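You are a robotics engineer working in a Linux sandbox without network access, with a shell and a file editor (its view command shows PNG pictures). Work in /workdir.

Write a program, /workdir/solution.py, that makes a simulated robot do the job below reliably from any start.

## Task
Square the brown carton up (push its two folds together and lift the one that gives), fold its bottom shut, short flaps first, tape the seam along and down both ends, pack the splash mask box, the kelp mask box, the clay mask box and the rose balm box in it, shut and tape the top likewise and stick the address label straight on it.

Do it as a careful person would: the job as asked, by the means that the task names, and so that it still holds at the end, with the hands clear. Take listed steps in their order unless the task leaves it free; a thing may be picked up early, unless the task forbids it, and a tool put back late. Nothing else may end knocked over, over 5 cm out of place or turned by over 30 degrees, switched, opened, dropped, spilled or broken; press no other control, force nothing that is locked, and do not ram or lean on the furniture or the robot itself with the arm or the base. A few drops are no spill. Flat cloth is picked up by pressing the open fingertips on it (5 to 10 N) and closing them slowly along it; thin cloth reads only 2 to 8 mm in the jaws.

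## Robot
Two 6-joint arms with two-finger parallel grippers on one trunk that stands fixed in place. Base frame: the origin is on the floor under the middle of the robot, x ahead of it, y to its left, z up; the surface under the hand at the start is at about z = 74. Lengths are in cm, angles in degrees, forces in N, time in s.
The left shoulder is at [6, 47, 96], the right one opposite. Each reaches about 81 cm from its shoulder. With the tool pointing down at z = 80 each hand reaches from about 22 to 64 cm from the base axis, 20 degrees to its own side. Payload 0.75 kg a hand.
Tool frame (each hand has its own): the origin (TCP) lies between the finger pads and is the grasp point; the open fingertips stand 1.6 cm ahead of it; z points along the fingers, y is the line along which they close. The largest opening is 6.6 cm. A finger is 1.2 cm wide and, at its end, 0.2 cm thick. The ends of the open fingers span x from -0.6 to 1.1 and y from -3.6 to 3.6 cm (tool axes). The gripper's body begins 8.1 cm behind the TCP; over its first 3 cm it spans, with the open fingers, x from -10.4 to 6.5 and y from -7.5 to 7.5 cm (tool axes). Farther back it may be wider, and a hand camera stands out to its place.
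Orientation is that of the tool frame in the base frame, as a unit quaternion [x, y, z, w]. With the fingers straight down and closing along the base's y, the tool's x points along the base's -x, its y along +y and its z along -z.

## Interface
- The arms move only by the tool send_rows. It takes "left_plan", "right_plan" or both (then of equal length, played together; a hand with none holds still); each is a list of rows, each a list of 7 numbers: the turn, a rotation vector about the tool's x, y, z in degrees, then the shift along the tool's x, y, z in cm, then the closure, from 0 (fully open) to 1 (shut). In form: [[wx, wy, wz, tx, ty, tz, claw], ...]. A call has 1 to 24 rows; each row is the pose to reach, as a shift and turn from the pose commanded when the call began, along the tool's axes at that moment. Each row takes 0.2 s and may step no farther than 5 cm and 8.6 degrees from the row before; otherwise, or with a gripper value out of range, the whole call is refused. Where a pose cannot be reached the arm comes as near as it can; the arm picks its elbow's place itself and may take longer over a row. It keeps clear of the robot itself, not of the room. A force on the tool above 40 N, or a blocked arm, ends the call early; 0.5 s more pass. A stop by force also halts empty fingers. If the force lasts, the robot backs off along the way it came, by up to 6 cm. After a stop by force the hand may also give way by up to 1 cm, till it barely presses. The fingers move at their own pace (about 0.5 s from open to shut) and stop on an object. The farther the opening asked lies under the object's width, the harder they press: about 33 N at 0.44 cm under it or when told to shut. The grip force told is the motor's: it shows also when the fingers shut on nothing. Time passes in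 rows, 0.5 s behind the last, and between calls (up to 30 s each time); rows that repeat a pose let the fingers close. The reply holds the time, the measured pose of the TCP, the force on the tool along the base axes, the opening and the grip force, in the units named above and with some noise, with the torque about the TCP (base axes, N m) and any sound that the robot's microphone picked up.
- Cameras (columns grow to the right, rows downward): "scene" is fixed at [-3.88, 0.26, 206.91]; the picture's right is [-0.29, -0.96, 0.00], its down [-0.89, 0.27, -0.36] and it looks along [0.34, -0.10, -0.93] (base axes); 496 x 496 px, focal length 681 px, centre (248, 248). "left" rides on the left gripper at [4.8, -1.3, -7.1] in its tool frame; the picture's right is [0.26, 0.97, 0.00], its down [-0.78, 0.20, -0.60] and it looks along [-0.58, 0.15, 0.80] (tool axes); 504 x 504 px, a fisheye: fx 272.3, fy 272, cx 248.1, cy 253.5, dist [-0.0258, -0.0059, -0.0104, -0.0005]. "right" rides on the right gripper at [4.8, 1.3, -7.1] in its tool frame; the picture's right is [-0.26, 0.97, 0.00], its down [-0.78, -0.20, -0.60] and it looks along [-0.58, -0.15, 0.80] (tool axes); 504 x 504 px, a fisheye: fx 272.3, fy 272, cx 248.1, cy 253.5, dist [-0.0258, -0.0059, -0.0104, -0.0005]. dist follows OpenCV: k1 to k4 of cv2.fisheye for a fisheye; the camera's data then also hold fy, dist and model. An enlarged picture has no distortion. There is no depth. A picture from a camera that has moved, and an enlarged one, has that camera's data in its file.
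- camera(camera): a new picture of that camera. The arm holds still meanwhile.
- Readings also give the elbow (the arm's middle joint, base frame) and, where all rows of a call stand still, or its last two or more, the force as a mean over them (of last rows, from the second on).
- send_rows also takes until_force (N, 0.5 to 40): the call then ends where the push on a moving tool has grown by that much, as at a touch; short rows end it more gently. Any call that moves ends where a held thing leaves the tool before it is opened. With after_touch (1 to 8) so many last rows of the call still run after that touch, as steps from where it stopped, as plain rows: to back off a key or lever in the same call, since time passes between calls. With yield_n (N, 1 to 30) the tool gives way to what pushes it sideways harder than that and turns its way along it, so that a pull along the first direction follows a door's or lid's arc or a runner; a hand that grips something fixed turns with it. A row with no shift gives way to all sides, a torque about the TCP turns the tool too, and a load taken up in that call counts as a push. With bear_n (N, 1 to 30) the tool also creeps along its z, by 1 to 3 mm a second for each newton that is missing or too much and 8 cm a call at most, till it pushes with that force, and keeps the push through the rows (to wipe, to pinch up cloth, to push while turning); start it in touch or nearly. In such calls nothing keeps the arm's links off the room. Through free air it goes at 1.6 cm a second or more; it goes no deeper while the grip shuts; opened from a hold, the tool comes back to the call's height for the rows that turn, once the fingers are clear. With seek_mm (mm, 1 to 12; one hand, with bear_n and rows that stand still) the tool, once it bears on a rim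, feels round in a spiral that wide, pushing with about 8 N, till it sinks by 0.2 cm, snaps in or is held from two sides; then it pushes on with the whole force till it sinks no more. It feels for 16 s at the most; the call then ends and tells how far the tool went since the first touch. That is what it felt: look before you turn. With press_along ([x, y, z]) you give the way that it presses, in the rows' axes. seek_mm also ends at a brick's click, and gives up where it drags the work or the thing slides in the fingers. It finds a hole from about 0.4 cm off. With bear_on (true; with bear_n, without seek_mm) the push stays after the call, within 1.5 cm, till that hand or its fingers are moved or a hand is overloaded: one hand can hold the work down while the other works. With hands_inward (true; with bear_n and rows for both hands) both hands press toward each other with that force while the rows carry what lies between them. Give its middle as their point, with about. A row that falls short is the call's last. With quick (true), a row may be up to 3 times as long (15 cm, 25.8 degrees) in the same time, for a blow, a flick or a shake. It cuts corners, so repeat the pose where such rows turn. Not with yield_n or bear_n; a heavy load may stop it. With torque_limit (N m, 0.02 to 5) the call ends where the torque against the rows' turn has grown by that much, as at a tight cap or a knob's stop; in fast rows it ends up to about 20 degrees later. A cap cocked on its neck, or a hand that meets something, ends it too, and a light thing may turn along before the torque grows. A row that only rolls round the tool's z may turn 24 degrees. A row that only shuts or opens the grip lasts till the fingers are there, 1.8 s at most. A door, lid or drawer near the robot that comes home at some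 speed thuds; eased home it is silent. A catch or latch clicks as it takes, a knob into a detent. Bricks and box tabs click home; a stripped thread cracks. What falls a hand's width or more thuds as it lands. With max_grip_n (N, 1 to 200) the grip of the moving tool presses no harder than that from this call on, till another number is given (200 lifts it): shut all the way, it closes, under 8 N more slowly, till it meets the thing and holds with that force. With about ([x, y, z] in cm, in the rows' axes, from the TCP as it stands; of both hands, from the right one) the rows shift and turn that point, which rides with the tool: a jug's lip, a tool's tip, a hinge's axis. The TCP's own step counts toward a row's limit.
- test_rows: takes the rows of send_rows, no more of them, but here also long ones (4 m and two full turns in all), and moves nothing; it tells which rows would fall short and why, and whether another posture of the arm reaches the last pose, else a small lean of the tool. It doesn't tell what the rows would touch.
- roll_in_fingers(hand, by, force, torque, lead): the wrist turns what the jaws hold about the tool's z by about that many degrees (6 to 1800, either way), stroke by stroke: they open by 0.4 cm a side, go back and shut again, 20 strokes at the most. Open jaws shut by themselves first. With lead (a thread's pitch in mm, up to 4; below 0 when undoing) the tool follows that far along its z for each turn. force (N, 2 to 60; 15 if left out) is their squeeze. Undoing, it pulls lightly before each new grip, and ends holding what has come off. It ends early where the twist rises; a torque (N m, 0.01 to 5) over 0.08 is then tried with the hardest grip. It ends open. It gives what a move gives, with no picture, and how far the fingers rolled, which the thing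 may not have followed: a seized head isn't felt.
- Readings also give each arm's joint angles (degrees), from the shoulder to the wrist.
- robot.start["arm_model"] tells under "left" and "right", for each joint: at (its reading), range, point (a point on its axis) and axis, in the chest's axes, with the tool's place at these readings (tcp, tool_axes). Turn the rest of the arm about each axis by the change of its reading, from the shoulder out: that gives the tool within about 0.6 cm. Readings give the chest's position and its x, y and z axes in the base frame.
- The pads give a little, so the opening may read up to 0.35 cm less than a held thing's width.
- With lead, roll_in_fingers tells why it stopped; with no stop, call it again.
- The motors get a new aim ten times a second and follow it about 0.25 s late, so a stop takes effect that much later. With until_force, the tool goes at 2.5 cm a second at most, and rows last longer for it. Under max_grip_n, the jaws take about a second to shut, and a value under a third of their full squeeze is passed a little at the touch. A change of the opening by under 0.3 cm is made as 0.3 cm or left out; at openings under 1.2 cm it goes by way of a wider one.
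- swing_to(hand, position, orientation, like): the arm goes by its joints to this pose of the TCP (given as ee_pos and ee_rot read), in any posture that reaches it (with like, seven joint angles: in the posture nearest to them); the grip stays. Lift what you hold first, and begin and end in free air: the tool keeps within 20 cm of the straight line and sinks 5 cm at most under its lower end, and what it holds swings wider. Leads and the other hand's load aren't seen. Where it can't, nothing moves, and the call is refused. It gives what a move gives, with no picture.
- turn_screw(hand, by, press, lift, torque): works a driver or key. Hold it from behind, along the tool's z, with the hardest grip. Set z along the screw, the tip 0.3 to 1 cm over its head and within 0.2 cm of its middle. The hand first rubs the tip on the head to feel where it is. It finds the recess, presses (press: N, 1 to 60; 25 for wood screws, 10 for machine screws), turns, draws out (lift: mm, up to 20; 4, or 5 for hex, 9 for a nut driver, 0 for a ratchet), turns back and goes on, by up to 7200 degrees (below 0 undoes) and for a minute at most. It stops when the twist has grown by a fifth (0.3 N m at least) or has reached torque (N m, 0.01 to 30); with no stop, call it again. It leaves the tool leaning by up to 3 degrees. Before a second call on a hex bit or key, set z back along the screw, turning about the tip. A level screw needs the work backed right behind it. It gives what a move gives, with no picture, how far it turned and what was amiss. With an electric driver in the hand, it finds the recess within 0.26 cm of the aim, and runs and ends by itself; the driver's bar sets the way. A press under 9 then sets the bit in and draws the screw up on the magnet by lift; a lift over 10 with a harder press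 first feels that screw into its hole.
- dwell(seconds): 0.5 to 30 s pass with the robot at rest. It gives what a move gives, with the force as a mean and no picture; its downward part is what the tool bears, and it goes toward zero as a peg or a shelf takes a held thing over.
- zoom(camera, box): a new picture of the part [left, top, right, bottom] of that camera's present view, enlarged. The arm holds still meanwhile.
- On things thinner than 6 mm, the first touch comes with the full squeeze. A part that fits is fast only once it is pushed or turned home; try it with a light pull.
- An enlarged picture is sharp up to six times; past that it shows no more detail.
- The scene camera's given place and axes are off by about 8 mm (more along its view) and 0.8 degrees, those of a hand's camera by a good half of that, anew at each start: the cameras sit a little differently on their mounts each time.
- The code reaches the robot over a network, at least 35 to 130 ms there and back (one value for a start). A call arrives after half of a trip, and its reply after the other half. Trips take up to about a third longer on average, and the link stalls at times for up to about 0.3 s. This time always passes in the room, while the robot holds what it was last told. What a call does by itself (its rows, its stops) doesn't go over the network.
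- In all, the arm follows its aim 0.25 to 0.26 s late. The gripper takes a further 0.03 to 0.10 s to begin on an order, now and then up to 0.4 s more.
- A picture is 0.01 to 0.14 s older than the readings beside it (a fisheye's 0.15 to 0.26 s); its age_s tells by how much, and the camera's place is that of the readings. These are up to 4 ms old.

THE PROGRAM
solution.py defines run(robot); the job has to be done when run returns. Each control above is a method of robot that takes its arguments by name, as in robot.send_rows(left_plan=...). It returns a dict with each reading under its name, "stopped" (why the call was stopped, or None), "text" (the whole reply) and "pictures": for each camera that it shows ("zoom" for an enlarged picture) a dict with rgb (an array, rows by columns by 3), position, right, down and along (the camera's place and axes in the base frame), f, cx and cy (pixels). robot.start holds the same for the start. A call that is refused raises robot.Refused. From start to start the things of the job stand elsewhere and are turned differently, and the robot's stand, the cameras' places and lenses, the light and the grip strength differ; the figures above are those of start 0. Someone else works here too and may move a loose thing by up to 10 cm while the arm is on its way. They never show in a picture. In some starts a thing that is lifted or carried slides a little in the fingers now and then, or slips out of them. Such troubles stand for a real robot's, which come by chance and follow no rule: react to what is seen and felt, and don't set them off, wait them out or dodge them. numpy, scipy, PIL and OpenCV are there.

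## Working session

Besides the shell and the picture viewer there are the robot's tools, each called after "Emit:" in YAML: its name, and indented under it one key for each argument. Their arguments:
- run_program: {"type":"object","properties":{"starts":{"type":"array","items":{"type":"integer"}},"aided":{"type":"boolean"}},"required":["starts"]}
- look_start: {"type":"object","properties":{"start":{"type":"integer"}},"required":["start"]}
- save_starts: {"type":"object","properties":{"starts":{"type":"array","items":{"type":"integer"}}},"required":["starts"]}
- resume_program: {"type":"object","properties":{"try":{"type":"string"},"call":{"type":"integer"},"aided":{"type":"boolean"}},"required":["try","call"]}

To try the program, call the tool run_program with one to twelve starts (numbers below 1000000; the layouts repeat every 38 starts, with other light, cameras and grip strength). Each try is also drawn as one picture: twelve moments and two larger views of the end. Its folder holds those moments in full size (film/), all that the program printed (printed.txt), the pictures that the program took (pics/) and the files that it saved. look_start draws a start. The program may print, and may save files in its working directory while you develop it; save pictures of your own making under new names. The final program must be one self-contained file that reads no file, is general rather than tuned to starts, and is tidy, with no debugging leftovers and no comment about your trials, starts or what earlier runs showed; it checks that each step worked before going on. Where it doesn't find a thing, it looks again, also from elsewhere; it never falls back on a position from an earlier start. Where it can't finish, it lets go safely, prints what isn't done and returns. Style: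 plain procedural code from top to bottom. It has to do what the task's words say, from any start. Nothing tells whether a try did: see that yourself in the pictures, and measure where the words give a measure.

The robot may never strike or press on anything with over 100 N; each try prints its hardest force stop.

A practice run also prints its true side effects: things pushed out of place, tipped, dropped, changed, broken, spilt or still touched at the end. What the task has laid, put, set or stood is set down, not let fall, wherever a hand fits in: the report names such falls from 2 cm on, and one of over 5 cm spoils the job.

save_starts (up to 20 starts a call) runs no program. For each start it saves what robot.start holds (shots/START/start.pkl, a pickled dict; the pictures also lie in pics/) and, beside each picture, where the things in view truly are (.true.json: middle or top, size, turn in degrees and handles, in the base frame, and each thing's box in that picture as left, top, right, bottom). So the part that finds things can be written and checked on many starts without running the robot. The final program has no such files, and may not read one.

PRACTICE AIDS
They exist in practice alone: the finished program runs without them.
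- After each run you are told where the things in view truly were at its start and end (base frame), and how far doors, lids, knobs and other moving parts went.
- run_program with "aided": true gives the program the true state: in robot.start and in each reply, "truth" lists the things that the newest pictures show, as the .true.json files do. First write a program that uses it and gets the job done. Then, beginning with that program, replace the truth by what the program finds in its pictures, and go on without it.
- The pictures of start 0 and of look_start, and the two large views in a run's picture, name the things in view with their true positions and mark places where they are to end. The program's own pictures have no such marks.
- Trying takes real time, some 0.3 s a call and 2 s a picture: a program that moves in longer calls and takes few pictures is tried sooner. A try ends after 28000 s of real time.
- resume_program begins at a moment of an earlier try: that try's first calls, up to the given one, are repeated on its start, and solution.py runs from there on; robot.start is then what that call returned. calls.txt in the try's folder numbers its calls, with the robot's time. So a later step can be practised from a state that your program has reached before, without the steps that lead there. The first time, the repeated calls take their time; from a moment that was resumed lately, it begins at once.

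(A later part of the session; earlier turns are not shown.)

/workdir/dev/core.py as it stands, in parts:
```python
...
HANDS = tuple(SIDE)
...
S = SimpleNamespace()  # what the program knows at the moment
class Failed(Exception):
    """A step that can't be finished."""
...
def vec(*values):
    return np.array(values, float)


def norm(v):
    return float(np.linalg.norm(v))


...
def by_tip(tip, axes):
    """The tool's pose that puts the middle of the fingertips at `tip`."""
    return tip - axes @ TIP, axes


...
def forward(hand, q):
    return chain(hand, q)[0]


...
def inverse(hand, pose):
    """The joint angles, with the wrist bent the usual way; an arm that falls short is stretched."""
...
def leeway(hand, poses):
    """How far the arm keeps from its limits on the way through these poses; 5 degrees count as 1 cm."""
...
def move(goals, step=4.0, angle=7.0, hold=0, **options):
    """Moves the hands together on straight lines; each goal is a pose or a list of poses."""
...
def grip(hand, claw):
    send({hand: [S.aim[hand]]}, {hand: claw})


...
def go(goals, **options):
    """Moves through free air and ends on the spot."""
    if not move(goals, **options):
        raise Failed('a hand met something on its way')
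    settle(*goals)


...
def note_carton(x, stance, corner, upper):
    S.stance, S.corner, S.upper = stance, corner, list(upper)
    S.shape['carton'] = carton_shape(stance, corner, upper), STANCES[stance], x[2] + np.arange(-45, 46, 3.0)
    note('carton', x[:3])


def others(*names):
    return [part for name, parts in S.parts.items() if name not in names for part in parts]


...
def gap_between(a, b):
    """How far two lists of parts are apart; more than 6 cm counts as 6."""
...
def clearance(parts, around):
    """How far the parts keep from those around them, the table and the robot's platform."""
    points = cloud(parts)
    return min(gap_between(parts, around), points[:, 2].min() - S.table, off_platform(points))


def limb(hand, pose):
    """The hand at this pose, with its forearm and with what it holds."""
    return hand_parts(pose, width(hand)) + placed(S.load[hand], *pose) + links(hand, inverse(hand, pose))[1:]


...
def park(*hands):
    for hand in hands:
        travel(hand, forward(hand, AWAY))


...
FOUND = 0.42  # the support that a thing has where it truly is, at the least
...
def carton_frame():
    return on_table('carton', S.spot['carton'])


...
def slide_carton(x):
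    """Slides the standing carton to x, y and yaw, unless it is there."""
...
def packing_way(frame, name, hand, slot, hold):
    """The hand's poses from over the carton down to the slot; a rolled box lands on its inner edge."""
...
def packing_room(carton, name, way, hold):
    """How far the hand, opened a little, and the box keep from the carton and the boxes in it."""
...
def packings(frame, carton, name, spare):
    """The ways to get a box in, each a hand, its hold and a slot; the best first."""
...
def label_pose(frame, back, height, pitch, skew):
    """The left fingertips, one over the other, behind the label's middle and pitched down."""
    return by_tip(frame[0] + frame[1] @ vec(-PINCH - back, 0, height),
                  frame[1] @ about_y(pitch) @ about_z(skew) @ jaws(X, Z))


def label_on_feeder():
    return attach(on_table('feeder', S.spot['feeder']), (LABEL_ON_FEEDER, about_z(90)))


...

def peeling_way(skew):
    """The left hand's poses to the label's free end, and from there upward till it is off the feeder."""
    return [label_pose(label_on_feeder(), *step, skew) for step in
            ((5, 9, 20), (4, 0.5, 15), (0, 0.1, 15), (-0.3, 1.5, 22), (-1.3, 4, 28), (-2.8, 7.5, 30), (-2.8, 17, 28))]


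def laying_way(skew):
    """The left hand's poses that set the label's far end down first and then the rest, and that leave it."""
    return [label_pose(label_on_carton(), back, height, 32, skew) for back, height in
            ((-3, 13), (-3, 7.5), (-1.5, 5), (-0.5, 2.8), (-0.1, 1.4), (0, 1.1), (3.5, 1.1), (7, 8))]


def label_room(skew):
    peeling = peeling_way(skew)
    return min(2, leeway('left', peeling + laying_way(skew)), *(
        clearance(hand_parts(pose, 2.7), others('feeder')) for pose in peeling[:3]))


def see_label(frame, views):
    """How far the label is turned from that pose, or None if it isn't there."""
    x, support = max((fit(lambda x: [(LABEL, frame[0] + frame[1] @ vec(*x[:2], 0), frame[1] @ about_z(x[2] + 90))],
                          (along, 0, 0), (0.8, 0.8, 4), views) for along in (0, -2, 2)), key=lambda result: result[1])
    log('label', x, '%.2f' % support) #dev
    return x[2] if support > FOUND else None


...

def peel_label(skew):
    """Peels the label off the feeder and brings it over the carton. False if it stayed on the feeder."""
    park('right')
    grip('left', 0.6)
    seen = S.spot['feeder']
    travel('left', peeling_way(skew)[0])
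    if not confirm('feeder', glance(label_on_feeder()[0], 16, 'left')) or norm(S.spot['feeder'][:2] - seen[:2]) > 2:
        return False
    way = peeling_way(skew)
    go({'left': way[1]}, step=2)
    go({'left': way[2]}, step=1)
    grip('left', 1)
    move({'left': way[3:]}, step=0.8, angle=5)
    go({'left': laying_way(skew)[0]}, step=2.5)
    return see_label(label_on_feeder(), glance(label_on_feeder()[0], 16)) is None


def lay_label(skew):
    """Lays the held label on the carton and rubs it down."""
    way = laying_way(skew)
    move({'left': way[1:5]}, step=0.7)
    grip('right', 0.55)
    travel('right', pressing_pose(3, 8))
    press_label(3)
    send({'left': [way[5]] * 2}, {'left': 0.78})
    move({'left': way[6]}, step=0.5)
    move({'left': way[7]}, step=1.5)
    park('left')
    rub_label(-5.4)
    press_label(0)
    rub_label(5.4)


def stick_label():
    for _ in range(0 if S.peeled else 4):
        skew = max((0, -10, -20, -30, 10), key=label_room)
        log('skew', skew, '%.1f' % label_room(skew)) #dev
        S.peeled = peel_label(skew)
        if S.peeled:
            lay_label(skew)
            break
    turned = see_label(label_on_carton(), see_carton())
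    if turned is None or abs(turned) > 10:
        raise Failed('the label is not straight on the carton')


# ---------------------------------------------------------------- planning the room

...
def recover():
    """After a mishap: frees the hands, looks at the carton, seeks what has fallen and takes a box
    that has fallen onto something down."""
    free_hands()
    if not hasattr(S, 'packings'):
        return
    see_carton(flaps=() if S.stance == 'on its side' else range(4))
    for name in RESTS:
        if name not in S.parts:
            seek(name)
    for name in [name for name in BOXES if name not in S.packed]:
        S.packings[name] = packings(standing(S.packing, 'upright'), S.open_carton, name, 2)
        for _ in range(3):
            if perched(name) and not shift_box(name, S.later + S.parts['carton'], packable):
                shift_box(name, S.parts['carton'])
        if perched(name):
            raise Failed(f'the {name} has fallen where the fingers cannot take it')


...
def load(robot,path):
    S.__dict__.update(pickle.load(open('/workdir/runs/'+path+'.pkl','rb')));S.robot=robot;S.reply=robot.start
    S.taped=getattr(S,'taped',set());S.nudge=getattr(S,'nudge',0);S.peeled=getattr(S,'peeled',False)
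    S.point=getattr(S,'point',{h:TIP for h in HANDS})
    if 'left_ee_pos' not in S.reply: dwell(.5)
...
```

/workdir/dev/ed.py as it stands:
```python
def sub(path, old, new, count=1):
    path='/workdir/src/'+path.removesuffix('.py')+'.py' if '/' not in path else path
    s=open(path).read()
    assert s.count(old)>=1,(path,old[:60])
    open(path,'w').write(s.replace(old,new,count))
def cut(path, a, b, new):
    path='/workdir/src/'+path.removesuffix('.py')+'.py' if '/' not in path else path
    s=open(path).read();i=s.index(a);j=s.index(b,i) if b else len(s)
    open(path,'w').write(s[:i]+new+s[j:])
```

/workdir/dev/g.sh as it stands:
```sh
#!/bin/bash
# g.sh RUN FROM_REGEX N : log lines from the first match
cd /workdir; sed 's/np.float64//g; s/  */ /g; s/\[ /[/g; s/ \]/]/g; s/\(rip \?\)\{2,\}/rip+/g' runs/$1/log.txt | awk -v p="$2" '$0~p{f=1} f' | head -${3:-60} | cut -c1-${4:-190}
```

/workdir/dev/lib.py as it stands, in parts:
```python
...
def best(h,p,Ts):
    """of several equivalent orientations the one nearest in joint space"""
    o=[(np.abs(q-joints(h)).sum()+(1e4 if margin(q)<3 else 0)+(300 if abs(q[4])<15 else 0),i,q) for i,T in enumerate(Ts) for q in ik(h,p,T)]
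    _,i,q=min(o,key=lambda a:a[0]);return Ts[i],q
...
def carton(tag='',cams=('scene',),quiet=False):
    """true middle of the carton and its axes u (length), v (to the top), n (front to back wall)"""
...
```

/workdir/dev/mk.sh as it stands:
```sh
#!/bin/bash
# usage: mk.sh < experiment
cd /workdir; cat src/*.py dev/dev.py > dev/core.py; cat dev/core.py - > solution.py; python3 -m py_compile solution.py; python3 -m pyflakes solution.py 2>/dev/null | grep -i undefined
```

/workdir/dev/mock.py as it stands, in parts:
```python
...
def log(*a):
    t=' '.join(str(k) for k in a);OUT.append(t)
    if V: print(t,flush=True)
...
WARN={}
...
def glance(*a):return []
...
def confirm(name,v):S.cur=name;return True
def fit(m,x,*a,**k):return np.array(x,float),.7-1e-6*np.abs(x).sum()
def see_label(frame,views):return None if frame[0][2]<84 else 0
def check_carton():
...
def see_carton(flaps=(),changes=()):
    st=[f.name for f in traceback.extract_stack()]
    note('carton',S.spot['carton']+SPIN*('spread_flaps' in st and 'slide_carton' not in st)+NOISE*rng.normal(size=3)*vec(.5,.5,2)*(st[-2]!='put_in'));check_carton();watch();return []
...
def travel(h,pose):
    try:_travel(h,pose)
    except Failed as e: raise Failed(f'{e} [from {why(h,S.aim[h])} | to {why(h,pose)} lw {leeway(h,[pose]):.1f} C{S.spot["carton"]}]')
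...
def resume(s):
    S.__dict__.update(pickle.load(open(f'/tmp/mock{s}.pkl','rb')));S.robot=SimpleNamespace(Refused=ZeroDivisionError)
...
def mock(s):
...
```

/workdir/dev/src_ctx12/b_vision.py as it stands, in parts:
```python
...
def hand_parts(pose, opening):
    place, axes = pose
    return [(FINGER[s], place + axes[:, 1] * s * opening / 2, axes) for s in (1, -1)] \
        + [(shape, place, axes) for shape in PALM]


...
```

```bash
cd /workdir; cat > /tmp/e2.py <<'E'
exec(open('dev/ed.py').read())
cut('k_label','def peeling_way(skew):','def laying_way','''def peeling_way(skew, pitch):
    """The left hand's poses to the label's free end, and from there upward till it is off the feeder."""
    return [label_pose(label_on_feeder(), back, height, max(pitch, least), skew) for back, height, least in
            ((5, 9, 20), (4, 0.5, 0), (0, 0.1, 0), (-0.3, 1.5, 22), (-1.3, 4, 28), (-2.8, 7.5, 30), (-2.8, 17, 28))]


''')
cut('k_label','def label_room(skew):','def see_label','''def label_grip():
    """The room, the skew and the pitch with which the left hand takes the label best."""
    options = []
    for pitch, skew in product((15, 19, 23), (0, -10, 10, -20)):
        way = peeling_way(skew, pitch)
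        options.append((min(1.5, leeway('left', way + laying_way(skew)),
                            *(clearance(limb('left', pose), others('feeder')) for pose in way[:4])), skew, pitch))
    return max(options, key=lambda option: option[0])


''')
sub('k_label','return x[2] if support > FOUND else None','return x[2] if support > 0.6 else None')
cut('k_label','def peel_label(skew):','def lay_label','''def peel_label(skew, pitch):
    """Peels the label off the feeder and brings it over the carton. False if it stayed on the feeder."""
    seen = S.spot['feeder']
    park('right')
    grip('left', 0.6)
    travel('left', peeling_way(skew, pitch)[0])
    if not confirm('feeder', glance(label_on_feeder()[0], 16, 'left')) or norm(S.spot['feeder'][:2] - seen[:2]) > 2:
        return False
    way = peeling_way(skew, pitch)
    go({'left': way[1]}, step=2)
    go({'left': way[2]}, step=1)
    grip('left', 1)
    move({'left': way[3:]}, step=0.8, angle=5)
    go({'left': laying_way(skew)[0]}, step=2.5)
    return see_label(label_on_feeder(), glance(label_on_feeder()[0], 16)) is None


''')
cut('k_label','def stick_label():','    turned = see_label','''def stick_label():
    """Slides the carton aside if it bars the way to the feeder, labels it and looks at the label."""
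    for _ in range(0 if S.peeled else 4):
        if label_grip()[0] < 1:
            slide_carton(S.taping + vec(0, -7, 6))
        room, skew, pitch = label_grip()
        log('label grip', '%.1f' % room, skew, pitch) #dev
        if room < -0.5:
            raise Failed('the left hand has no room at the feeder')
        S.peeled = peel_label(skew, pitch)
        if S.peeled:
            lay_label(skew)
            break
''')
sub('l_plan',"see_carton(flaps=() if S.stance == 'on its side' else range(4))","see_carton(flaps=() if S.stance in ('on its side', *S.taped) else range(4))")
E
python3 /tmp/e2.py; dev/mk.sh </dev/null; cat > /tmp/lab.py <<'E'
import sys; sys.argv=sys.argv[:1]; __name__='x'
exec(open('/workdir/dev/mock.py').read())
for s in range(38):
    resume(s); S.peeled=False; WARN.clear(); OUT.clear(); S.load={h:[] for h in HANDS}
    if S.stance!='upright' or len(S.packed)<4: print(s,'skip'); continue
    try: stick_label(); r='OK'
    except Failed as e: r=str(e)
    print(s,r,[o[:40] for o in OUT if o.startswith(('label g','slide'))],'; '.join(f'{k[0]} {k[1]} {v:.1f}' for k,v in WARN.items()))
E
python3 /tmp/lab.py | cut -c1-170
```

```text
0 OK ['label grip 1.5 0 15'] 
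1 OK ['label grip 1.5 0 15'] 
2 OK ['label grip 1.5 0 23'] 
3 OK ['label grip 1.5 0 23'] 
4 OK ['slide [ 40.  -17.5 -28. ] room 1.5 [ 8.9', 'label grip 1.5 0 15'] 
5 OK ['label grip 1.5 0 15'] 
6 OK ['slide [ 40.  -17.5 -28. ] room 1.3 [ 8.9', 'label grip 1.5 0 15'] 
7 skip
8 OK ['label grip 1.5 0 15'] 
9 OK ['slide [ 40.  -17.5 -28. ] room 1.3 [ 8.9', 'label grip 1.5 0 15'] 
10 OK ['slide [ 40.  -17.5 -28. ] room 1.3 [ 8.9', 'label grip 1.5 0 15'] 
11 OK ['label grip 1.5 0 23'] 
12 OK ['label grip 1.5 0 15'] 
13 OK ['label grip 1.5 0 15'] 
14 OK ['label grip 1.5 0 19'] 
15 OK ['label grip 1.5 10 15'] 
16 OK ['slide [ 40.  -17.5 -28. ] room 1.5 [ 8.9', 'label grip 1.5 0 15'] 
17 OK ['label grip 1.5 0 23'] 
18 OK ['slide [ 40.  -17.5 -28. ] room 1.5 [ 8.9', 'label grip 1.5 0 15'] 
19 OK ['label grip 1.5 0 23'] 
20 OK ['label grip 1.5 0 15'] 
21 OK ['slide [ 42.5 -17.5 -28. ] room 1.8 [ 8.9', 'label grip 1.5 0 15'] 
22 OK ['slide [ 40.  -17.5 -28. ] room 1.5 [ 8.9', 'label grip 1.5 0 15'] 
23 OK ['label grip 1.5 10 15'] 
24 OK ['label grip 1.5 0 15'] 
25 OK ['label grip 1.5 0 15'] 
26 OK ['label grip 1.5 0 15'] 
27 OK ['label grip 1.5 0 15'] 
28 OK ['label grip 1.5 10 19'] 
29 OK ['slide [ 40.  -17.5 -28. ] room 1.8 [ 8.9', 'label grip 1.5 0 15'] 
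30 OK ['label grip 1.5 0 15'] 
31 OK ['label grip 1.5 10 19'] 
32 OK ['label grip 1.5 0 15'] 
33 OK ['label grip 1.5 10 15'] 
34 OK ['label grip 1.5 0 23'] 
35 OK ['slide [ 40.  -17.5 -28. ] room 1.5 [ 8.9', 'label grip 1.5 0 15'] 
36 OK ['slide [ 40.  -17.5 -28. ] room 1.5 [ 8.9', 'label grip 1.5 0 15'] 
37 OK ['slide [ 42.5 -17.5 -28. ] room 0.9 [-19.', 'label grip 1.5 0 15'] reach l slide_carton.hug 0.2
```

```bash
cd /workdir; cat src/j_pack.py; cat src/e_boxes.py
```

```text
# ---------------------------------------------------------------- packing

FLOOR = 2 * CARD
THICK = [block((-size / 2, size / 2), (-5, CARD / 2), heights)
         for size, heights in [(LENGTH, (-5.55, 5.55)), (BREADTH, (-5.2, 5.2))] * 2
         + [(LENGTH, (0, FLAP)), (BREADTH, (0, FLAP))] * 2]  # the walls and upper flaps, thickened outward
# each box's place across the carton, the box under it and its roll on the way in
PLACES = {'splash mask box': (4.7, None, 20), 'kelp mask box': (-3.4, None, -16),
          'clay mask box': (3.95, 'splash mask box', 0), 'rose balm box': (-2.85, 'kelp mask box', 0)}


def slots(name):
    """Places for a box: along and across the carton, the height it stands at, its turn and its roll.
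    Two go side by side on the floor, the others across them in the middle, where the short flaps
    don't sweep."""
    n, under, roll = PLACES[name]
    if under:
        return [(0, S.row * n, FLOOR + size_of(under)[2], 90, 0)]
    return [(u, S.row * n, FLOOR, 0, S.row * roll) for u in (0, 1.5, -1.5)]


def packing_way(frame, name, hand, slot, hold):
    """The hand's poses from over the carton down to the slot; a rolled box lands on its inner edge."""
    u, n, level, yaw, roll = slot
    edge = size_of(name) / 2 * vec(0, np.sign(roll), 1)
    box = vec(u, n, level + 0.1 + abs(roll) / 50 - STANCES['upright'] + edge[2]) - edge + turn(roll * X) @ edge
    last = attach(frame, attach((box, turn(roll * X) @ about_z(yaw)), hold))
    tip = last[0] + last[1] @ TIP + 4.5 * frame[1] @ turn(roll * X) @ Z
    return [leaning(hand, tip + up * Z, last[1], 1) for up in (15.5 - level, 8 - level / 2, 0)] + [last]


def packing_room(carton, name, way, hold):
    """How far the hand, opened a little, and the box keep from the carton and the boxes in it."""
    shell = [(shape, *part[1:]) for shape, part in zip(THICK, carton)]
    boxes = [part for other in S.packed for part in S.parts[other]]
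    return min(min(gap_between(hand_parts(pose, size_of(name)[1] + 0.5), shell + boxes) + 0.5,
                   gap_between(placed(S.shape[name][0], *attach(pose, invert(hold))), shell + boxes * (k < 3)))
               for k, pose in enumerate(way))


def packings(frame, carton, name, spare):
    """The ways to get a box in, each a hand, its hold and a slot; the best first."""
    results = []
    for hand, hold in box_grips(name, (0, 8, 16, 24)):
        ways = [(slot, packing_way(frame, name, hand, slot, hold)) for slot in slots(name)]
        rooms = [(min(0.3, packing_room(carton, name, way, hold)) - 0.01 * k, slot)
                 for k, (slot, way) in enumerate(ways) if slack(hand, way[-1]) > spare and leeway(hand, way) > 0.5]
        if rooms and max(rooms)[0] > -0.5:
            results.append((max(rooms)[0] - 0.001 * len(results), hand, hold, max(rooms)[1]))
    return [result[1:] for result in sorted(results, key=lambda result: -result[0])]


def packing_choice(name, x, around):
    """The best way to pack a box that stands at x: its spot, turned by half a turn or not, and a packing."""
    return next(((spot, *option) for option in S.packings[name] for spot in (x, x + 180 * Z)
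                 if picking_pose(name, spot, *option[:2], around)), None)


def packable(name, x):
    """Whether the box could be packed from x, once the carton stands open and the earlier boxes are in."""
    earlier = list(BOXES)[:list(BOXES).index(name)]
    return bool(packing_choice(name, x, others('carton', name, *earlier) + S.open_carton))


def put_in(name, hand, slot):
    """Sets the held box into its slot."""
    frame = carton_frame()
    way = packing_way(frame, name, hand, slot, S.hold[hand])
    travel(hand, way[0])
    go({hand: way[1:3]}, step=2)
    move({hand: way[3]}, step=0.8, hold=2)
    status(hand, 'in') #dev
    if lag(hand)[2] < -2:
        move({hand: way[2::-1]}, step=1.5)
        raise Failed(f'the {name} does not go in')
    let_go(hand, 1 - (size_of(name)[1] + 0.55) / 6.6)
    move({hand: way[2::-1]}, step=1.5)
    S.shape[name] = S.shape[name][0], slot[2] + size_of(name)[2] / 2, None
    note(name, vec(*(frame[0] + frame[1] @ vec(*slot[:2], 0))[:2], S.spot['carton'][2] + slot[3]))
    S.packed.append(name)
    x, support = fit(model_of(name), S.spot[name], (1, 1, 5), see_carton(flaps=(0, 2)), others(name))
    log('packed', name, vec(*slot), 'expected', S.spot[name], 'seen', x, '%.2f' % support, truth().get(name, {}).get('centre')) #dev
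    if support > 0.3:
        note(name, x)


def pack(name):
    """Packs a box; one that stands badly for that is first moved to a better spot."""
    for _ in range(8):
        if name in S.packed:
            return
        S.open_carton = S.parts['carton']
        S.packings[name] = packings(carton_frame(), S.open_carton, name, 0.6)
        best = packing_choice(name, S.spot[name], others(name))
        log('pack', name, len(S.packings[name]), best and (best[1], vec(*best[3]))) #dev
        if best:
            note(name, best[0])
            if pick(name, *best[1:3]):
                put_in(name, best[1], best[3])
        elif not (shift_box(name, S.open_carton, packable) or hand_over(name) or drag_box(name)):
            break
    if name not in S.packed:
        raise Failed(f'the {name} could not be packed')


def pack_boxes():
    """Opens the carton wide where both hands reach into it and packs the boxes."""
    if max(S.upper[0], S.upper[2]) > -15:
        slide_carton(S.packing - SPIN)
    spread_flaps(S.packing)
    for name in BOXES:
        pack(name)
    for name in BOXES:
        S.parts[name] = []


# ---------------------------------------------------------------- moving the boxes

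def workable(hand, pose, around, opening=6.4):
    """Whether the hand can come down to this pose."""
    return slack(hand, pose) > 0.8 and leeway(hand, [shifted(pose, 7 * Z), pose]) > 0.8 \
        and all(clearance(hand_parts(shifted(pose, up * Z), opening), around) > 0.2 for up in (0, 7, 3.5))


def holds(hand, size):
    return abs(width(hand) - size + 0.15) < 0.6


def box_grips(name, tilts=(0, 15, 30, 42)):
    """Ways to hold a box, each a hand and its pose in the box's frame, the handiest first."""
    length, breadth, height = size_of(name)
    return [(hand, by_tip((height / 2 - dip) * Z, about_z(yaw) @ about_y(tilt) @ tool(-Z, X)))
            for dip in (2.2, 1.5) for tilt in sorted({*tilts, *(-vec(*tilts))}, key=abs)
            for yaw in range(0, 360, 90 if length == breadth else 180) for hand in HANDS]


def picking_pose(name, x, hand, hold, around):
    """The hand's pose on a box that stands at x, rolled if need be: the box then follows the jaws."""
    tip, (_, breadth, height) = hold[0] + hold[1] @ TIP, size_of(name)
    dip, pivot = height / 2 - tip[2], np.cross(Z, hold[1][:, 1])
    for roll in (0, 8, -8, 16, -16, 24, -24):
        if breadth + dip * abs(sin(roll)) < 6.15 and dip - breadth / 2 * abs(sin(roll)) > 0.7:
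            own = by_tip(tip - dip * sin(roll) / 2 * hold[1][:, 1], turn(roll * pivot) @ hold[1])
            pose = attach(on_table(name, x), own)
            if workable(hand, pose, around):
                return pose
    return None


def approach(name, hand, pose):
    """Brings the hand near a pose on a thing and measures the thing from there. Returns the pose,
    corrected, or None if the thing has been moved."""
    seen = on_table(name, S.spot[name])
    travel(hand, shifted(pose, 7 * Z))
    if confirm(name, glance(seen[0], 20, hand)) and norm(S.spot[name][:2] - seen[0][:2]) < 1.5:
        return attach(on_table(name, S.spot[name]), attach(invert(seen), pose))
    return None


def pick(name, hand, hold):
    """Takes a box up. False if it had moved or was missed."""
    park(OTHER[hand])
    grip(hand, 0)
    pose = approach(name, hand, picking_pose(name, S.spot[name], hand, hold, others(name)))
    if not pose:
        return False
    go({hand: shifted(pose, 4 * tool(pose[1][:, 1], Z)[:, 0])})
    if move({hand: pose}, step=1.2) and lag(hand)[2] > -0.9:
        settle(hand)
        grip(hand, 1)
        if holds(hand, size_of(name)[1]):
            S.hold[hand], S.load[hand], S.carrying[hand] = hold, placed(S.shape[name][0], *invert(hold)), name
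            del S.parts[name]
            shift(hand, 7 * Z, step=2.5)
            return True
    status(hand, 'missed') #dev
    grip(hand, 0)
    shift(hand, 7 * Z)
    return False


def let_go(hand, claw=0):
    S.load[hand], S.point[hand] = [], TIP
    S.carrying.pop(hand, None)
    grip(hand, claw)


def set_down(name, hand, x):
    """Stands the held box on the table at x, y and yaw."""
    pose = attach(on_table(name, x), S.hold[hand])
    travel(hand, shifted(pose, 7 * Z))
    go({hand: shifted(pose, 2.5 * Z)})
    move({hand: shifted(pose, -0.2 * Z)}, step=0.8)
    let_go(hand)
    note(name, x)
    shift(hand, 7 * Z)
    confirm(name, glance(pose[0], 18, hand))


def free_spots(name, keep_out):
    """Where a box could stand, the best first: roomy, near a hand and near where it is."""
    grid = np.stack(np.meshgrid(np.arange(S.near - 10, 76, 0.5), np.arange(S.span[0] - 10, S.span[1] + 10, 0.5),
                                S.table + vec(0.5, size_of(name)[2], LABEL_ON_FEEDER[2]), indexing='ij'), -1)
    spots = np.array(list(product(np.arange(S.near + 2, 64, 1.5), np.arange(*S.span, 1.5), range(0, 360, 30))))
    base = np.array(corners(*(np.linspace(-size / 2, size / 2, 2 + int(size / 2)) for size in size_of(name)[:2]), [0]))
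    points = np.einsum('nij,pj->npi', turn(spots[:, 2:] * Z), base)[..., :2] + spots[:, None, :2]
    cell = np.round((points - grid[0, 0, 0, :2]) * 2).astype(int)
    free, roomy = (gaps(grid[:, :, :levels], [part for part in parts if cloud([part])[:, 2].min() < S.table + 8])
                   .min(2)[cell[..., 0], cell[..., 1]].min(1) for parts, levels in ((keep_out, 2), (others(name), 3)))
    far = np.min([np.linalg.norm(spots[:, :2] - shoulder(hand)[:2], axis=1) for hand in HANDS], axis=0)
    cost = np.maximum(far - 52, 0) - 3 * np.minimum(roomy, 4.5) - np.minimum(free, 4) \
        + 0.2 * np.linalg.norm(spots[:, :2] - S.spot[name][:2], axis=1)
    keep = (free > 1.2) & (roomy > 1.2) & (points[..., 0].min(1) > S.near - 0.5) & (points[..., 1].max(1) < S.span[1])
    return spots[keep][np.argsort(cost[keep])]


def grips_at(name, x):
    around = others(name)
    return [way for way in box_grips(name) if picking_pose(name, x, *way, around)]


def shift_box(name, keep_out, suits=None):
    """Tries to move a box to a free spot that suits. False if there is none that it can be taken to."""
    around, ways = others(name), grips_at(name, S.spot[name])
    for x in free_spots(name, keep_out)[:1500] if ways else ():
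        way = next((way for way in ways if workable(way[0], attach(on_table(name, x), way[1]), around)), None)
        if way and (not suits or suits(name, x)):
            log('shift', name, way[0], S.spot[name], x, 'lasting' if suits else '') #dev
            if pick(name, *way):
                set_down(name, way[0], x)
            return True
    return False


def hand_over(name):
    """Tries to move a box that only the left hand reaches to where the right one can take it."""
    return {way[0] for way in grips_at(name, S.spot[name])} == {'left'} \
        and shift_box(name, [], lambda name, x: x[1] < 12 and sum(way[0] == 'right' for way in grips_at(name, x)) > 2)


def dragging_pose(name, hand, x):
    """The shut fingertips on top of a box, from the shoulder's side."""
    top = on_table(name, x)[0] + (size_of(name)[2] / 2 + 0.2) * Z
    return leaning(hand, top, jaws(heading(yaw_of(top - shoulder(hand))) * sin(30) - cos(30) * Z, Z), 1.5)


def drag_box(name):
    """Tries to draw a box that can't be picked up to where it can be. False if there is no way."""
    start, around = S.spot[name], others(name)
    for distance, yaw, hand in product((5, 8, 11, 15), (180, 160, 200, 140, 220, 120, 240, 95, 265), HANDS):
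        spots = [start + distance * share * heading(yaw) for share in np.linspace(0, 1, 5)]
        if all(workable(hand, dragging_pose(name, hand, x), around, 0) for x in spots[::2]) \
                and gap_between([model_of(name)(x)[0] for x in spots[1:]], around) > 0.8 \
                and all(grips_at(name, x) for x in spots[3:]):
            log('drag', name, hand, start, spots[-1]) #dev
            park(OTHER[hand])
            grip(hand, 0)
            pose = approach(name, hand, dragging_pose(name, hand, start))
            if pose:
                grip(hand, 1)
                go({hand: shifted(pose, 1.2 * Z)})
                move({hand: pose}, step=0.5, hold=2, pushes={hand: -3 * Z})
                move({hand: dragging_pose(name, hand, spots[-1])}, step=1, hold=1)
                ease(hand)
                shift(hand, 7 * Z)
                note(name, spots[-1])
                grip(hand, 0)
                confirm(name, glance(on_table(name, spots[-1])[0], 18, hand))
            return True
    return False
```

```bash
cd /workdir; dev/g.sh 110_start5 "== 6" 60 170 | grep -v "^ true\|^ t[0-9]"; echo; dev/g.sh 110_start10 "== 6" 60 170 | grep -v "^ true" | sed '/== 7/,$d'; grep -h "plan F\|^shift\|^drag \|hand over" runs/110_start5/log.txt | cut -c1-160
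```

```text
== 6 pack the boxes 1021.9 cpu 116
slide [37. -2. -18.] room 1.7 [-1.72 15.85 0.]
0 span -0.3 [-0.33 -0.34 0.24] [-0.35 0.19 0.1]
 1041.4 C[41.1, -13.3, 79.7]y-173t90 fbf=90 kbf=90 kw=91 lbf=90 lw=89 rbf=90
2 span -0.2 [-0.47 -0.3 0.07] [0.01 0.18 0.29]
 1044.6 C[34.8, -8.9, 79.8]y162t89 fbf=90 kbf=90 kw=91 lbf=90 lw=89 rbf=90
see 1058.8 [36.75 -1.96 -18.19] corner 91.3 [0. -1. -1. 0.] 0.60
crease spreading_way ['1.3', '3.3']
bent t1085.9 l tip[42.88 10.31 87.92] lag[-0.31 -0.31 -0.2] r[-0. 0.1 -0.2] push[-1.2 2.8 -7.] F[2.5 -2.6 3.1] w0.0 q[46. 18. 107. -8. 19. 39.] 
 1085.9 C[33.6, -9.0, 79.7]y156t90 fbf=90 ftf=-71 kbf=90 ktf=-73 kw=91 lw=89
see 1130.5 [36.62 -2.24 -24.33] corner 91.3 [-42. -0. -44. 0.] 0.63
pack splash mask box 30 ('right', array([0. , 4.7 , 0.74, 0. , 20.]))
confirm 1140.1 splash True [25.91 -39.4 269.59] d [-0.01 -0. -0.] 0.69
in t1159.1 r tip[38.34 1.21 78.95] lag[-0.2 -0.07 -0.51] r[0.3 -0.4 0.3] push[0. 0. 0.] F[-2. -3.1 -0.8] w4.67 q[55. 42. 78. 5. 40. -105.] 
see 1173.3 [36.29 -2.34 -25.35] corner 91.3 [-41. -1. -45. -1.] 0.63
packed splash mask box [0. 4.7 0.74 0. 20.] expected [38.55 2.05 -24.33] seen [38.79 2.17 -24.94] 0.68 [38.7, 2.5, 77.1]
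pack kelp mask box 36 ('right', array([1.5 , -3.4 , 0.74, 0. , -16.]))
confirm 1189.1 kelp m True [27.38 -54.31 179.84] d [-0.05 -0.01 -0.54] 0.66
in t1211.8 r tip[36.31 -5.46 77.64] lag[0.17 0.03 0.35] r[-0.4 0.4 -0.1] push[0. 0. 0.] F[2.8 5.5 -1.6] w5.37 q[58. 57. 50. -10. 88. 84.] 
see 1226.2 [36.35 -2.28 -25.48] corner 91.3 [-42. -2. -44. -1.] 0.63
packed kelp mask box [1.5 -3.4 0.74 0. -16.] expected [36.19 -6.05 -25.35] seen [36.07 -5.69 -23.36] 0.77 [36.1, -5.4, 76.5]
pack clay mask box 42 ('right', array([0. , 3.95, 5.44, 90. , 0.]))
confirm 1238.4 clay m True [60.77 -53.28 89.91] d [0.02 -0.02 -0.05] 0.73
in t1260.7 r tip[38.36 1.06 82.16] lag[-0.32 0.22 -0.17] r[0.4 -0. -0.9] push[0. 0. 0.] F[-0.8 -1.4 -0.8] w5.54 q[56. 55. 44. 0. 81. 172.] 
see 1278.2 [36.33 -2.3 -25.4] corner 91.3 [-41. -2. -45. -1.] 0.63
packed clay mask box [0. 3.95 5.44 90. 0.] expected [38.05 1.29 64.52] seen [38.34 1.03 63.99] 0.71 [38.3, 1.3, 81.7]
pack rose balm box 22 None
TROUBLE the rose balm box could not be packed 1278.2
see 1306.4 [36.34 -2.28 -25.58] corner 91.5 [-41. -2. -45. -1.] 0.63
pack rose balm box 22 None
TROUBLE the rose balm box could not be packed 1306.4
see 1333.2 [36.33 -2.28 -25.51] corner 91.4 [-41. -2. -45. -1.] 0.64
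pack rose balm box 22 None
TROUBLE the rose balm box could not be packed 1333.2
see 1361.5 [36.34 -2.28 -25.56] corner 91.5 [-41. -2. -45. -1.] 0.63
pack rose balm box 22 None
TROUBLE the rose balm box could not be packed 1361.5

== 6 pack the boxes 1169.3 cpu 131
slide [37. -2. -18.] room 1.7 [-1.62 15.86 0.]
0 span -0.1 [-0.19 -0.43 0.23] [-0.47 0.27 0.08]
 1189.9 C[41.8, -13.9, 79.7]y-174t90 fbf=90 kbf=90 kw=92 lbf=90 ltf=5 lw=88 rbf=90
2 span -0.2 [-0.32 -0.31 -0.01] [-0.23 0.34 0.16]
 1193.4 C[34.5, -9.2, 79.7]y162t89 fbf=90 kbf=90 kw=92 lbf=90 ltf=5 lw=88 rbf=90
see 1208.1 [36.82 -2.02 -18.51] corner 91.8 [-1. 5. 1. 0.] 0.56
crease spreading_way ['1.2', '3.5']
bent t1235.6 l tip[43.05 10.4 87.57] lag[-0.34 -0.5 -0.18] r[-0.6 0.2 0.6] push[1.3 -2.2 -9.5] F[3.2 -0.5 3.4] w0.0 q[45. 18. 107. -7. 18. 39.] 
 t1235.6 r tip[30.89 -14.18 87.51] lag[0.04 0.25 -0.11] r[-0.2 -1.1 0.3] push[0.9 -0. -8.1] F[-0.5 0.9 3.8] w0.0 q[35. 23. 100. 37. 70. 32.] 
 1235.6 C[33.3, -9.5, 79.7]y156t90 fbf=90 ftf=-71 kbf=90 ktf=-74 kw=92 ltf=5 lw=88 rw=88
see 1280.7 [36.59 -2.66 -24.08] corner 91.7 [-43. 4. -43. 0.] 0.61
pack splash mask box 30 ('right', array([0. , 4.7 , 0.74, 0. , 20.]))
confirm 1290.1 splash True [29.76 -27.23 269.66] d [-0.03 0.02 -0.09] 0.71
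in t1312.1 r tip[38.35 0.69 78.63] lag[-0.25 0.03 -0.51] r[0.2 -0.2 -0.5] push[0. 0. 0.] F[-1.1 -3.1 -1.] w4.64 q[55. 42. 79. 6. 39. -104.] 
see 1326.7 [36.11 -2.87 -26.68] corner 91.7 [-42. 5. -43. -1.] 0.61
packed splash mask box [0. 4.7 0.74 0. 20.] expected [38.51 1.63 -24.08] seen [38.61 0.97 -23.4] 0.74 [38.2, 1.2, 77.1]
pack kelp mask box 26 ('right', array([1.5 , -3.4 , 0.74, 0. , -16.]))
confirm 1343.4 kelp m True [34.52 -53.23 180.02] d [0.05 0.04 0.12] 0.61
in t1368.2 r tip[36.99 -5. 80.15] lag[-0.75 -0.97 -2.47] r[1.9 -3.3 1.] push[0. 0. 0.] F[2. 5.9 12.6] w5.32 q[58. 53. 53. -11. 86. 85.] 
TROUBLE the kelp mask box does not go in 1371.6
 t1371.6 l tip[32.61 56.95 107.54] lag[0.38 -0.13 -0.01] r[-1.7 -0.7 0.7] push[0. 0. 0.] F[-0.8 0. -0.8] w6.6 q[-22. -21. 106. 2. 85. -1.] 
 t1371.6 r tip[36.73 -4.89 96.85] lag[0.05 0.03 -0.09] r[-0.6 0. 0.3] push[0. 0. 0.] F[0.9 3. -1.] w5.32 q[58. 46. 34. -11. 108. 80.] 
confirm 1396.7 kelp m True [34.02 -53.23 180.02] d [-0.5 0. -0.] 0.59
see 1413.2 [36.12 -2.93 -26.99] corner 91.8 [-42. 6. -43. -1.] 0.60
pack kelp mask box 27 ('right', array([1.5 , -3.4 , 0.74, 0. , -16.]))
confirm 1430.6 kelp m True [34.09 -53.24 179.84] d [0.07 -0.01 -0.18] 0.62
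in t1453.4 r tip[37.15 -4.89 80.21] lag[-0.92 -1.14 -2.54] r[2.7 -3. 0.9] push[0. 0. 0.] F[2.6 7.3 14.3] w5.32 q[58. 53. 53. -11. 85. 85.] 
TROUBLE the kelp mask box does not go in 1456.9
 t1456.9 l tip[32.9 56.93 108.16] lag[0.09 -0.11 -0.63] r[0.5 -1.3 0.4] push[0. 0. 0.] F[-0.6 0. 1.4] w6.6 q[-20. -21. 105. -0. 85. 0.] 
 t1456.9 r tip[36.86 -5.02 96.58] lag[-0.07 0.1 0.17] r[-0.6 0.1 -0.3] push[0. 0. 0.] F[2.2 3.5 -0.9] w5.32 q[58. 47. 31. -11. 110. 80.] 
confirm 1479.3 kelp m True [33.67 -53.3 179.56] d [-0.42 -0.05 -0.28] 0.55
see 1495.8 [36.16 -3. -27.5] corner 91.7 [-42. 6. -43. -1.] 0.60
pack kelp mask box 29 ('right', array([1.5 , -3.4 , 0.74, 0. , -16.]))
confirm 1507.2 kelp m True [33.57 -53.31 179.53] d [-0.1 -0.02 -0.03] 0.69
in t1528.8 r tip[36.15 -5.99 77.75] lag[0.08 -0.11 -0.08] r[0.3 -0.2 0.1] push[0. 0. 0.] F[2.6 3.5 -2.] w5.54 q[49. 59. 47. 12. 92. -103.] 
see 1543.7 [36.34 -2.7 -26.2] corner 91.8 [-42. 5. -44. -1.] 0.61
packed kelp mask box [1.5 -3.4 0.74 0. -16.] expected [35.92 -6.71 -27.5] seen [35.9 -6.03 -28.08] 0.66 [35.5, -5.8, 76.5]
pack clay mask box 38 ('right', array([0. , 3.95, 5.44, 90. , 0.]))
confirm 1553.3 clay m True [32.95 -42.13 269.32] d [-0. -0.02 -0.08] 0.66
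in t1578.5 r tip[38.14 1.12 82.] lag[-0.05 -0.28 -0.32] r[0.6 -0. 0.5] push[0. 0. 0.] F[-1. -0.4 -0.9] w5.52 q[56. 54. 45. 0. 80. 172.] 
see 1596.2 [36.35 -2.71 -26.23] corner 91.8 [-42. 6. -44. -1.] 0.61
packed clay mask box [0. 3.95 5.44 90. 0.] expected [38.09 0.84 63.8] seen [38.09 0.96 63.61] 0.70 [37.7, 1.2, 81.7]
pack rose balm box 21 ('left', array([0. , -2.85, 4.34, 90. , 0.]))
confirm 1610.3 rose b True [31.18 17.85 90.85] d [-0. 0.07 0.82] 0.64
in t1628.3 l tip[35.1 -5.45 80.43] lag[-0.01 0.18 -0.56] r[-0.3 -0.3 0.] push[0. 0. 0.] F[0.2 -0.8 0.6] w5.02 q[58. 57. 43. 7. 75. 121.] 
see 1644.4 [36.38 -2.71 -26.22] corner 91.8 [-42. 6. -43. -1.] 0.60
packed rose balm box [0. -2.85 4.34 90. 0.] expected [35.09 -5.27 63.77] seen [35.04 -5.38 63.59] 0.70 [34.6, -5.2, 79.9]
plan F [39.5 -6.   5. ] 2.6 P [ 37.  -2. -27.] row 1 ['lr', 'lr', 'lr', 'lr']
shift splash mask box right [ 38.6    3.24 162.5 ] [ 25.81 -39.52 270.  ] lasting
shift kelp mask box right [54.1   3.61  7.79] [ 27.31 -54.52 180.  ] lasting
shift rose balm box left [29.06 16.33 42.66] [27.31 17.48 30.  ] lasting
shift clay mask box left [42.49 18.54 87.56] [ 40.81  11.48 270.  ] lasting
shift clay mask box right [ 40.81  11.57 271.33] [ 60.31 -53.02  90.  ] lasting
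```

```bash
cd /workdir; sed -n '/^def hand_parts/,/^def links/p;/^HAND\b/,/^$/p' src/b_vision.py src/c_fit.py | head -50; grep -n "FINGER\|BODY" src/*.py | head; cat > /tmp/j.py <<'E'
import sys; sys.argv=sys.argv[:1]; __name__='x'
exec(open('/workdir/dev/mock.py').read())
S.__dict__.update(pickle.load(open('runs/110_start10/s5.pkl','rb')))
note_carton(vec(36.11,-2.87,-26.68),'upright',91.7,(-42,5,-43,-1));fr=carton_frame()
name='kelp mask box'
P=packings(fr,S.parts['carton'],name,.6)
for hand,hold,slot in P[:12]:
    way=packing_way(fr,name,hand,slot,hold)
    print(hand,slot,inverse(hand,way[-1]).round(),'room %.2f'%packing_room(S.parts['carton'],name,way,hold),(fr[1].T@way[-1][1][:,0]).round(2))
ax=forward('right',vec(58,53,53,-11,86,85))[1]
for tip in (vec(36.99,-5,80.15),vec(36.24,-5.97,80.15),vec(36.24,-5.97,77.7)):
    pose=by_tip(tip,ax);H=hand_parts(pose,5.4)
    print(fr[1].T@(tip-fr[0]),[(i,k,round(gap_between([h],[c]),1)) for i,h in enumerate(H) for k,c in enumerate(S.parts['carton'][:8]) if gap_between([h],[c])<1.2])
E
python3 /tmp/j.py
```

```text
def hand_parts(pose, opening):
    place, axes = pose
    return [(FINGER[s], place + axes[:, 1] * s * opening / 2, axes) for s in (1, -1)] \
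        + [(shape, place, axes) for shape in PALM]


def links(hand, q):
src/b_vision.py:47:FINGER = {s: solid(corners((-0.8, 1.3), (-0.2 * s, 0.5 * s), (1.8,))
src/b_vision.py:57:    return [(FINGER[s], place + axes[:, 1] * s * opening / 2, axes) for s in (1, -1)] \
left (0, -3.4, 0.74, 0, -16) [  56.   55.   54.   16.   64. -156.] room 0.43 [ 1. -0.  0.]
right (0, -3.4, 0.74, 0, -16) [ 56.  56.  53.  -2.  87. -97.] room 0.43 [ 1. -0.  0.]
left (0, -3.4, 0.74, 0, -16) [  55.   64.   37.   18.   79. -156.] room 0.31 [ 0.99 -0.04 -0.13]
right (0, -3.4, 0.74, 0, -16) [  53.   57.   51.    5.   89. -100.] room 0.31 [ 0.99 -0.04 -0.13]
left (0, -3.4, 0.74, 0, -16) [58. 50. 64. 12. 51. 26.] room 0.31 [-0.99 -0.04 -0.13]
right (0, -3.4, 0.74, 0, -16) [59. 55. 54. -9. 86. 86.] room 0.31 [-0.99 -0.04 -0.13]
left (-1.5, -3.4, 0.74, 0, -16) [57. 53. 58. 16. 62. 23.] room 0.43 [-1.  0. -0.]
left (1.5, -3.4, 0.74, 0, -16) [  57.   52.   60.   12.   53. -154.] room 0.30 [0.99 0.04 0.13]
right (-1.5, -3.4, 0.74, 0, -16) [57. 55. 53. -2. 87. 84.] room 0.43 [-1.  0. -0.]
right (1.5, -3.4, 0.74, 0, -16) [ 58.  55.  54.  -9.  86. -95.] room 0.30 [0.99 0.04 0.13]
left (0, -3.4, 0.74, 0, -16) [  56.   56.   54.   16.   63. -156.] room 0.24 [ 1. -0.  0.]
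right (0, -3.4, 0.74, 0, -16) [ 56.  56.  54.  -2.  86. -97.] room 0.24 [ 1. -0.  0.]
[ 1.74 -1.51  0.68] [(0, 2, np.float64(1.0)), (0, 6, np.float64(1.0)), (1, 4, np.float64(1.2)), (2, 6, np.float64(1.0)), (3, 5, np.float64(-0.2))]
[ 1.51 -2.71  0.68] [(1, 0, np.float64(0.3)), (1, 4, np.float64(0.3)), (3, 5, np.float64(0.1))]
[ 1.51 -2.71 -1.77] [(0, 2, np.float64(1.0)), (0, 6, np.float64(1.0)), (1, 0, np.float64(-0.2)), (1, 4, np.float64(-0.1)), (2, 2, np.float64(0.7)), (2, 6, np.float64(0.6)), (3, 5, np.float64(0.3))]
```

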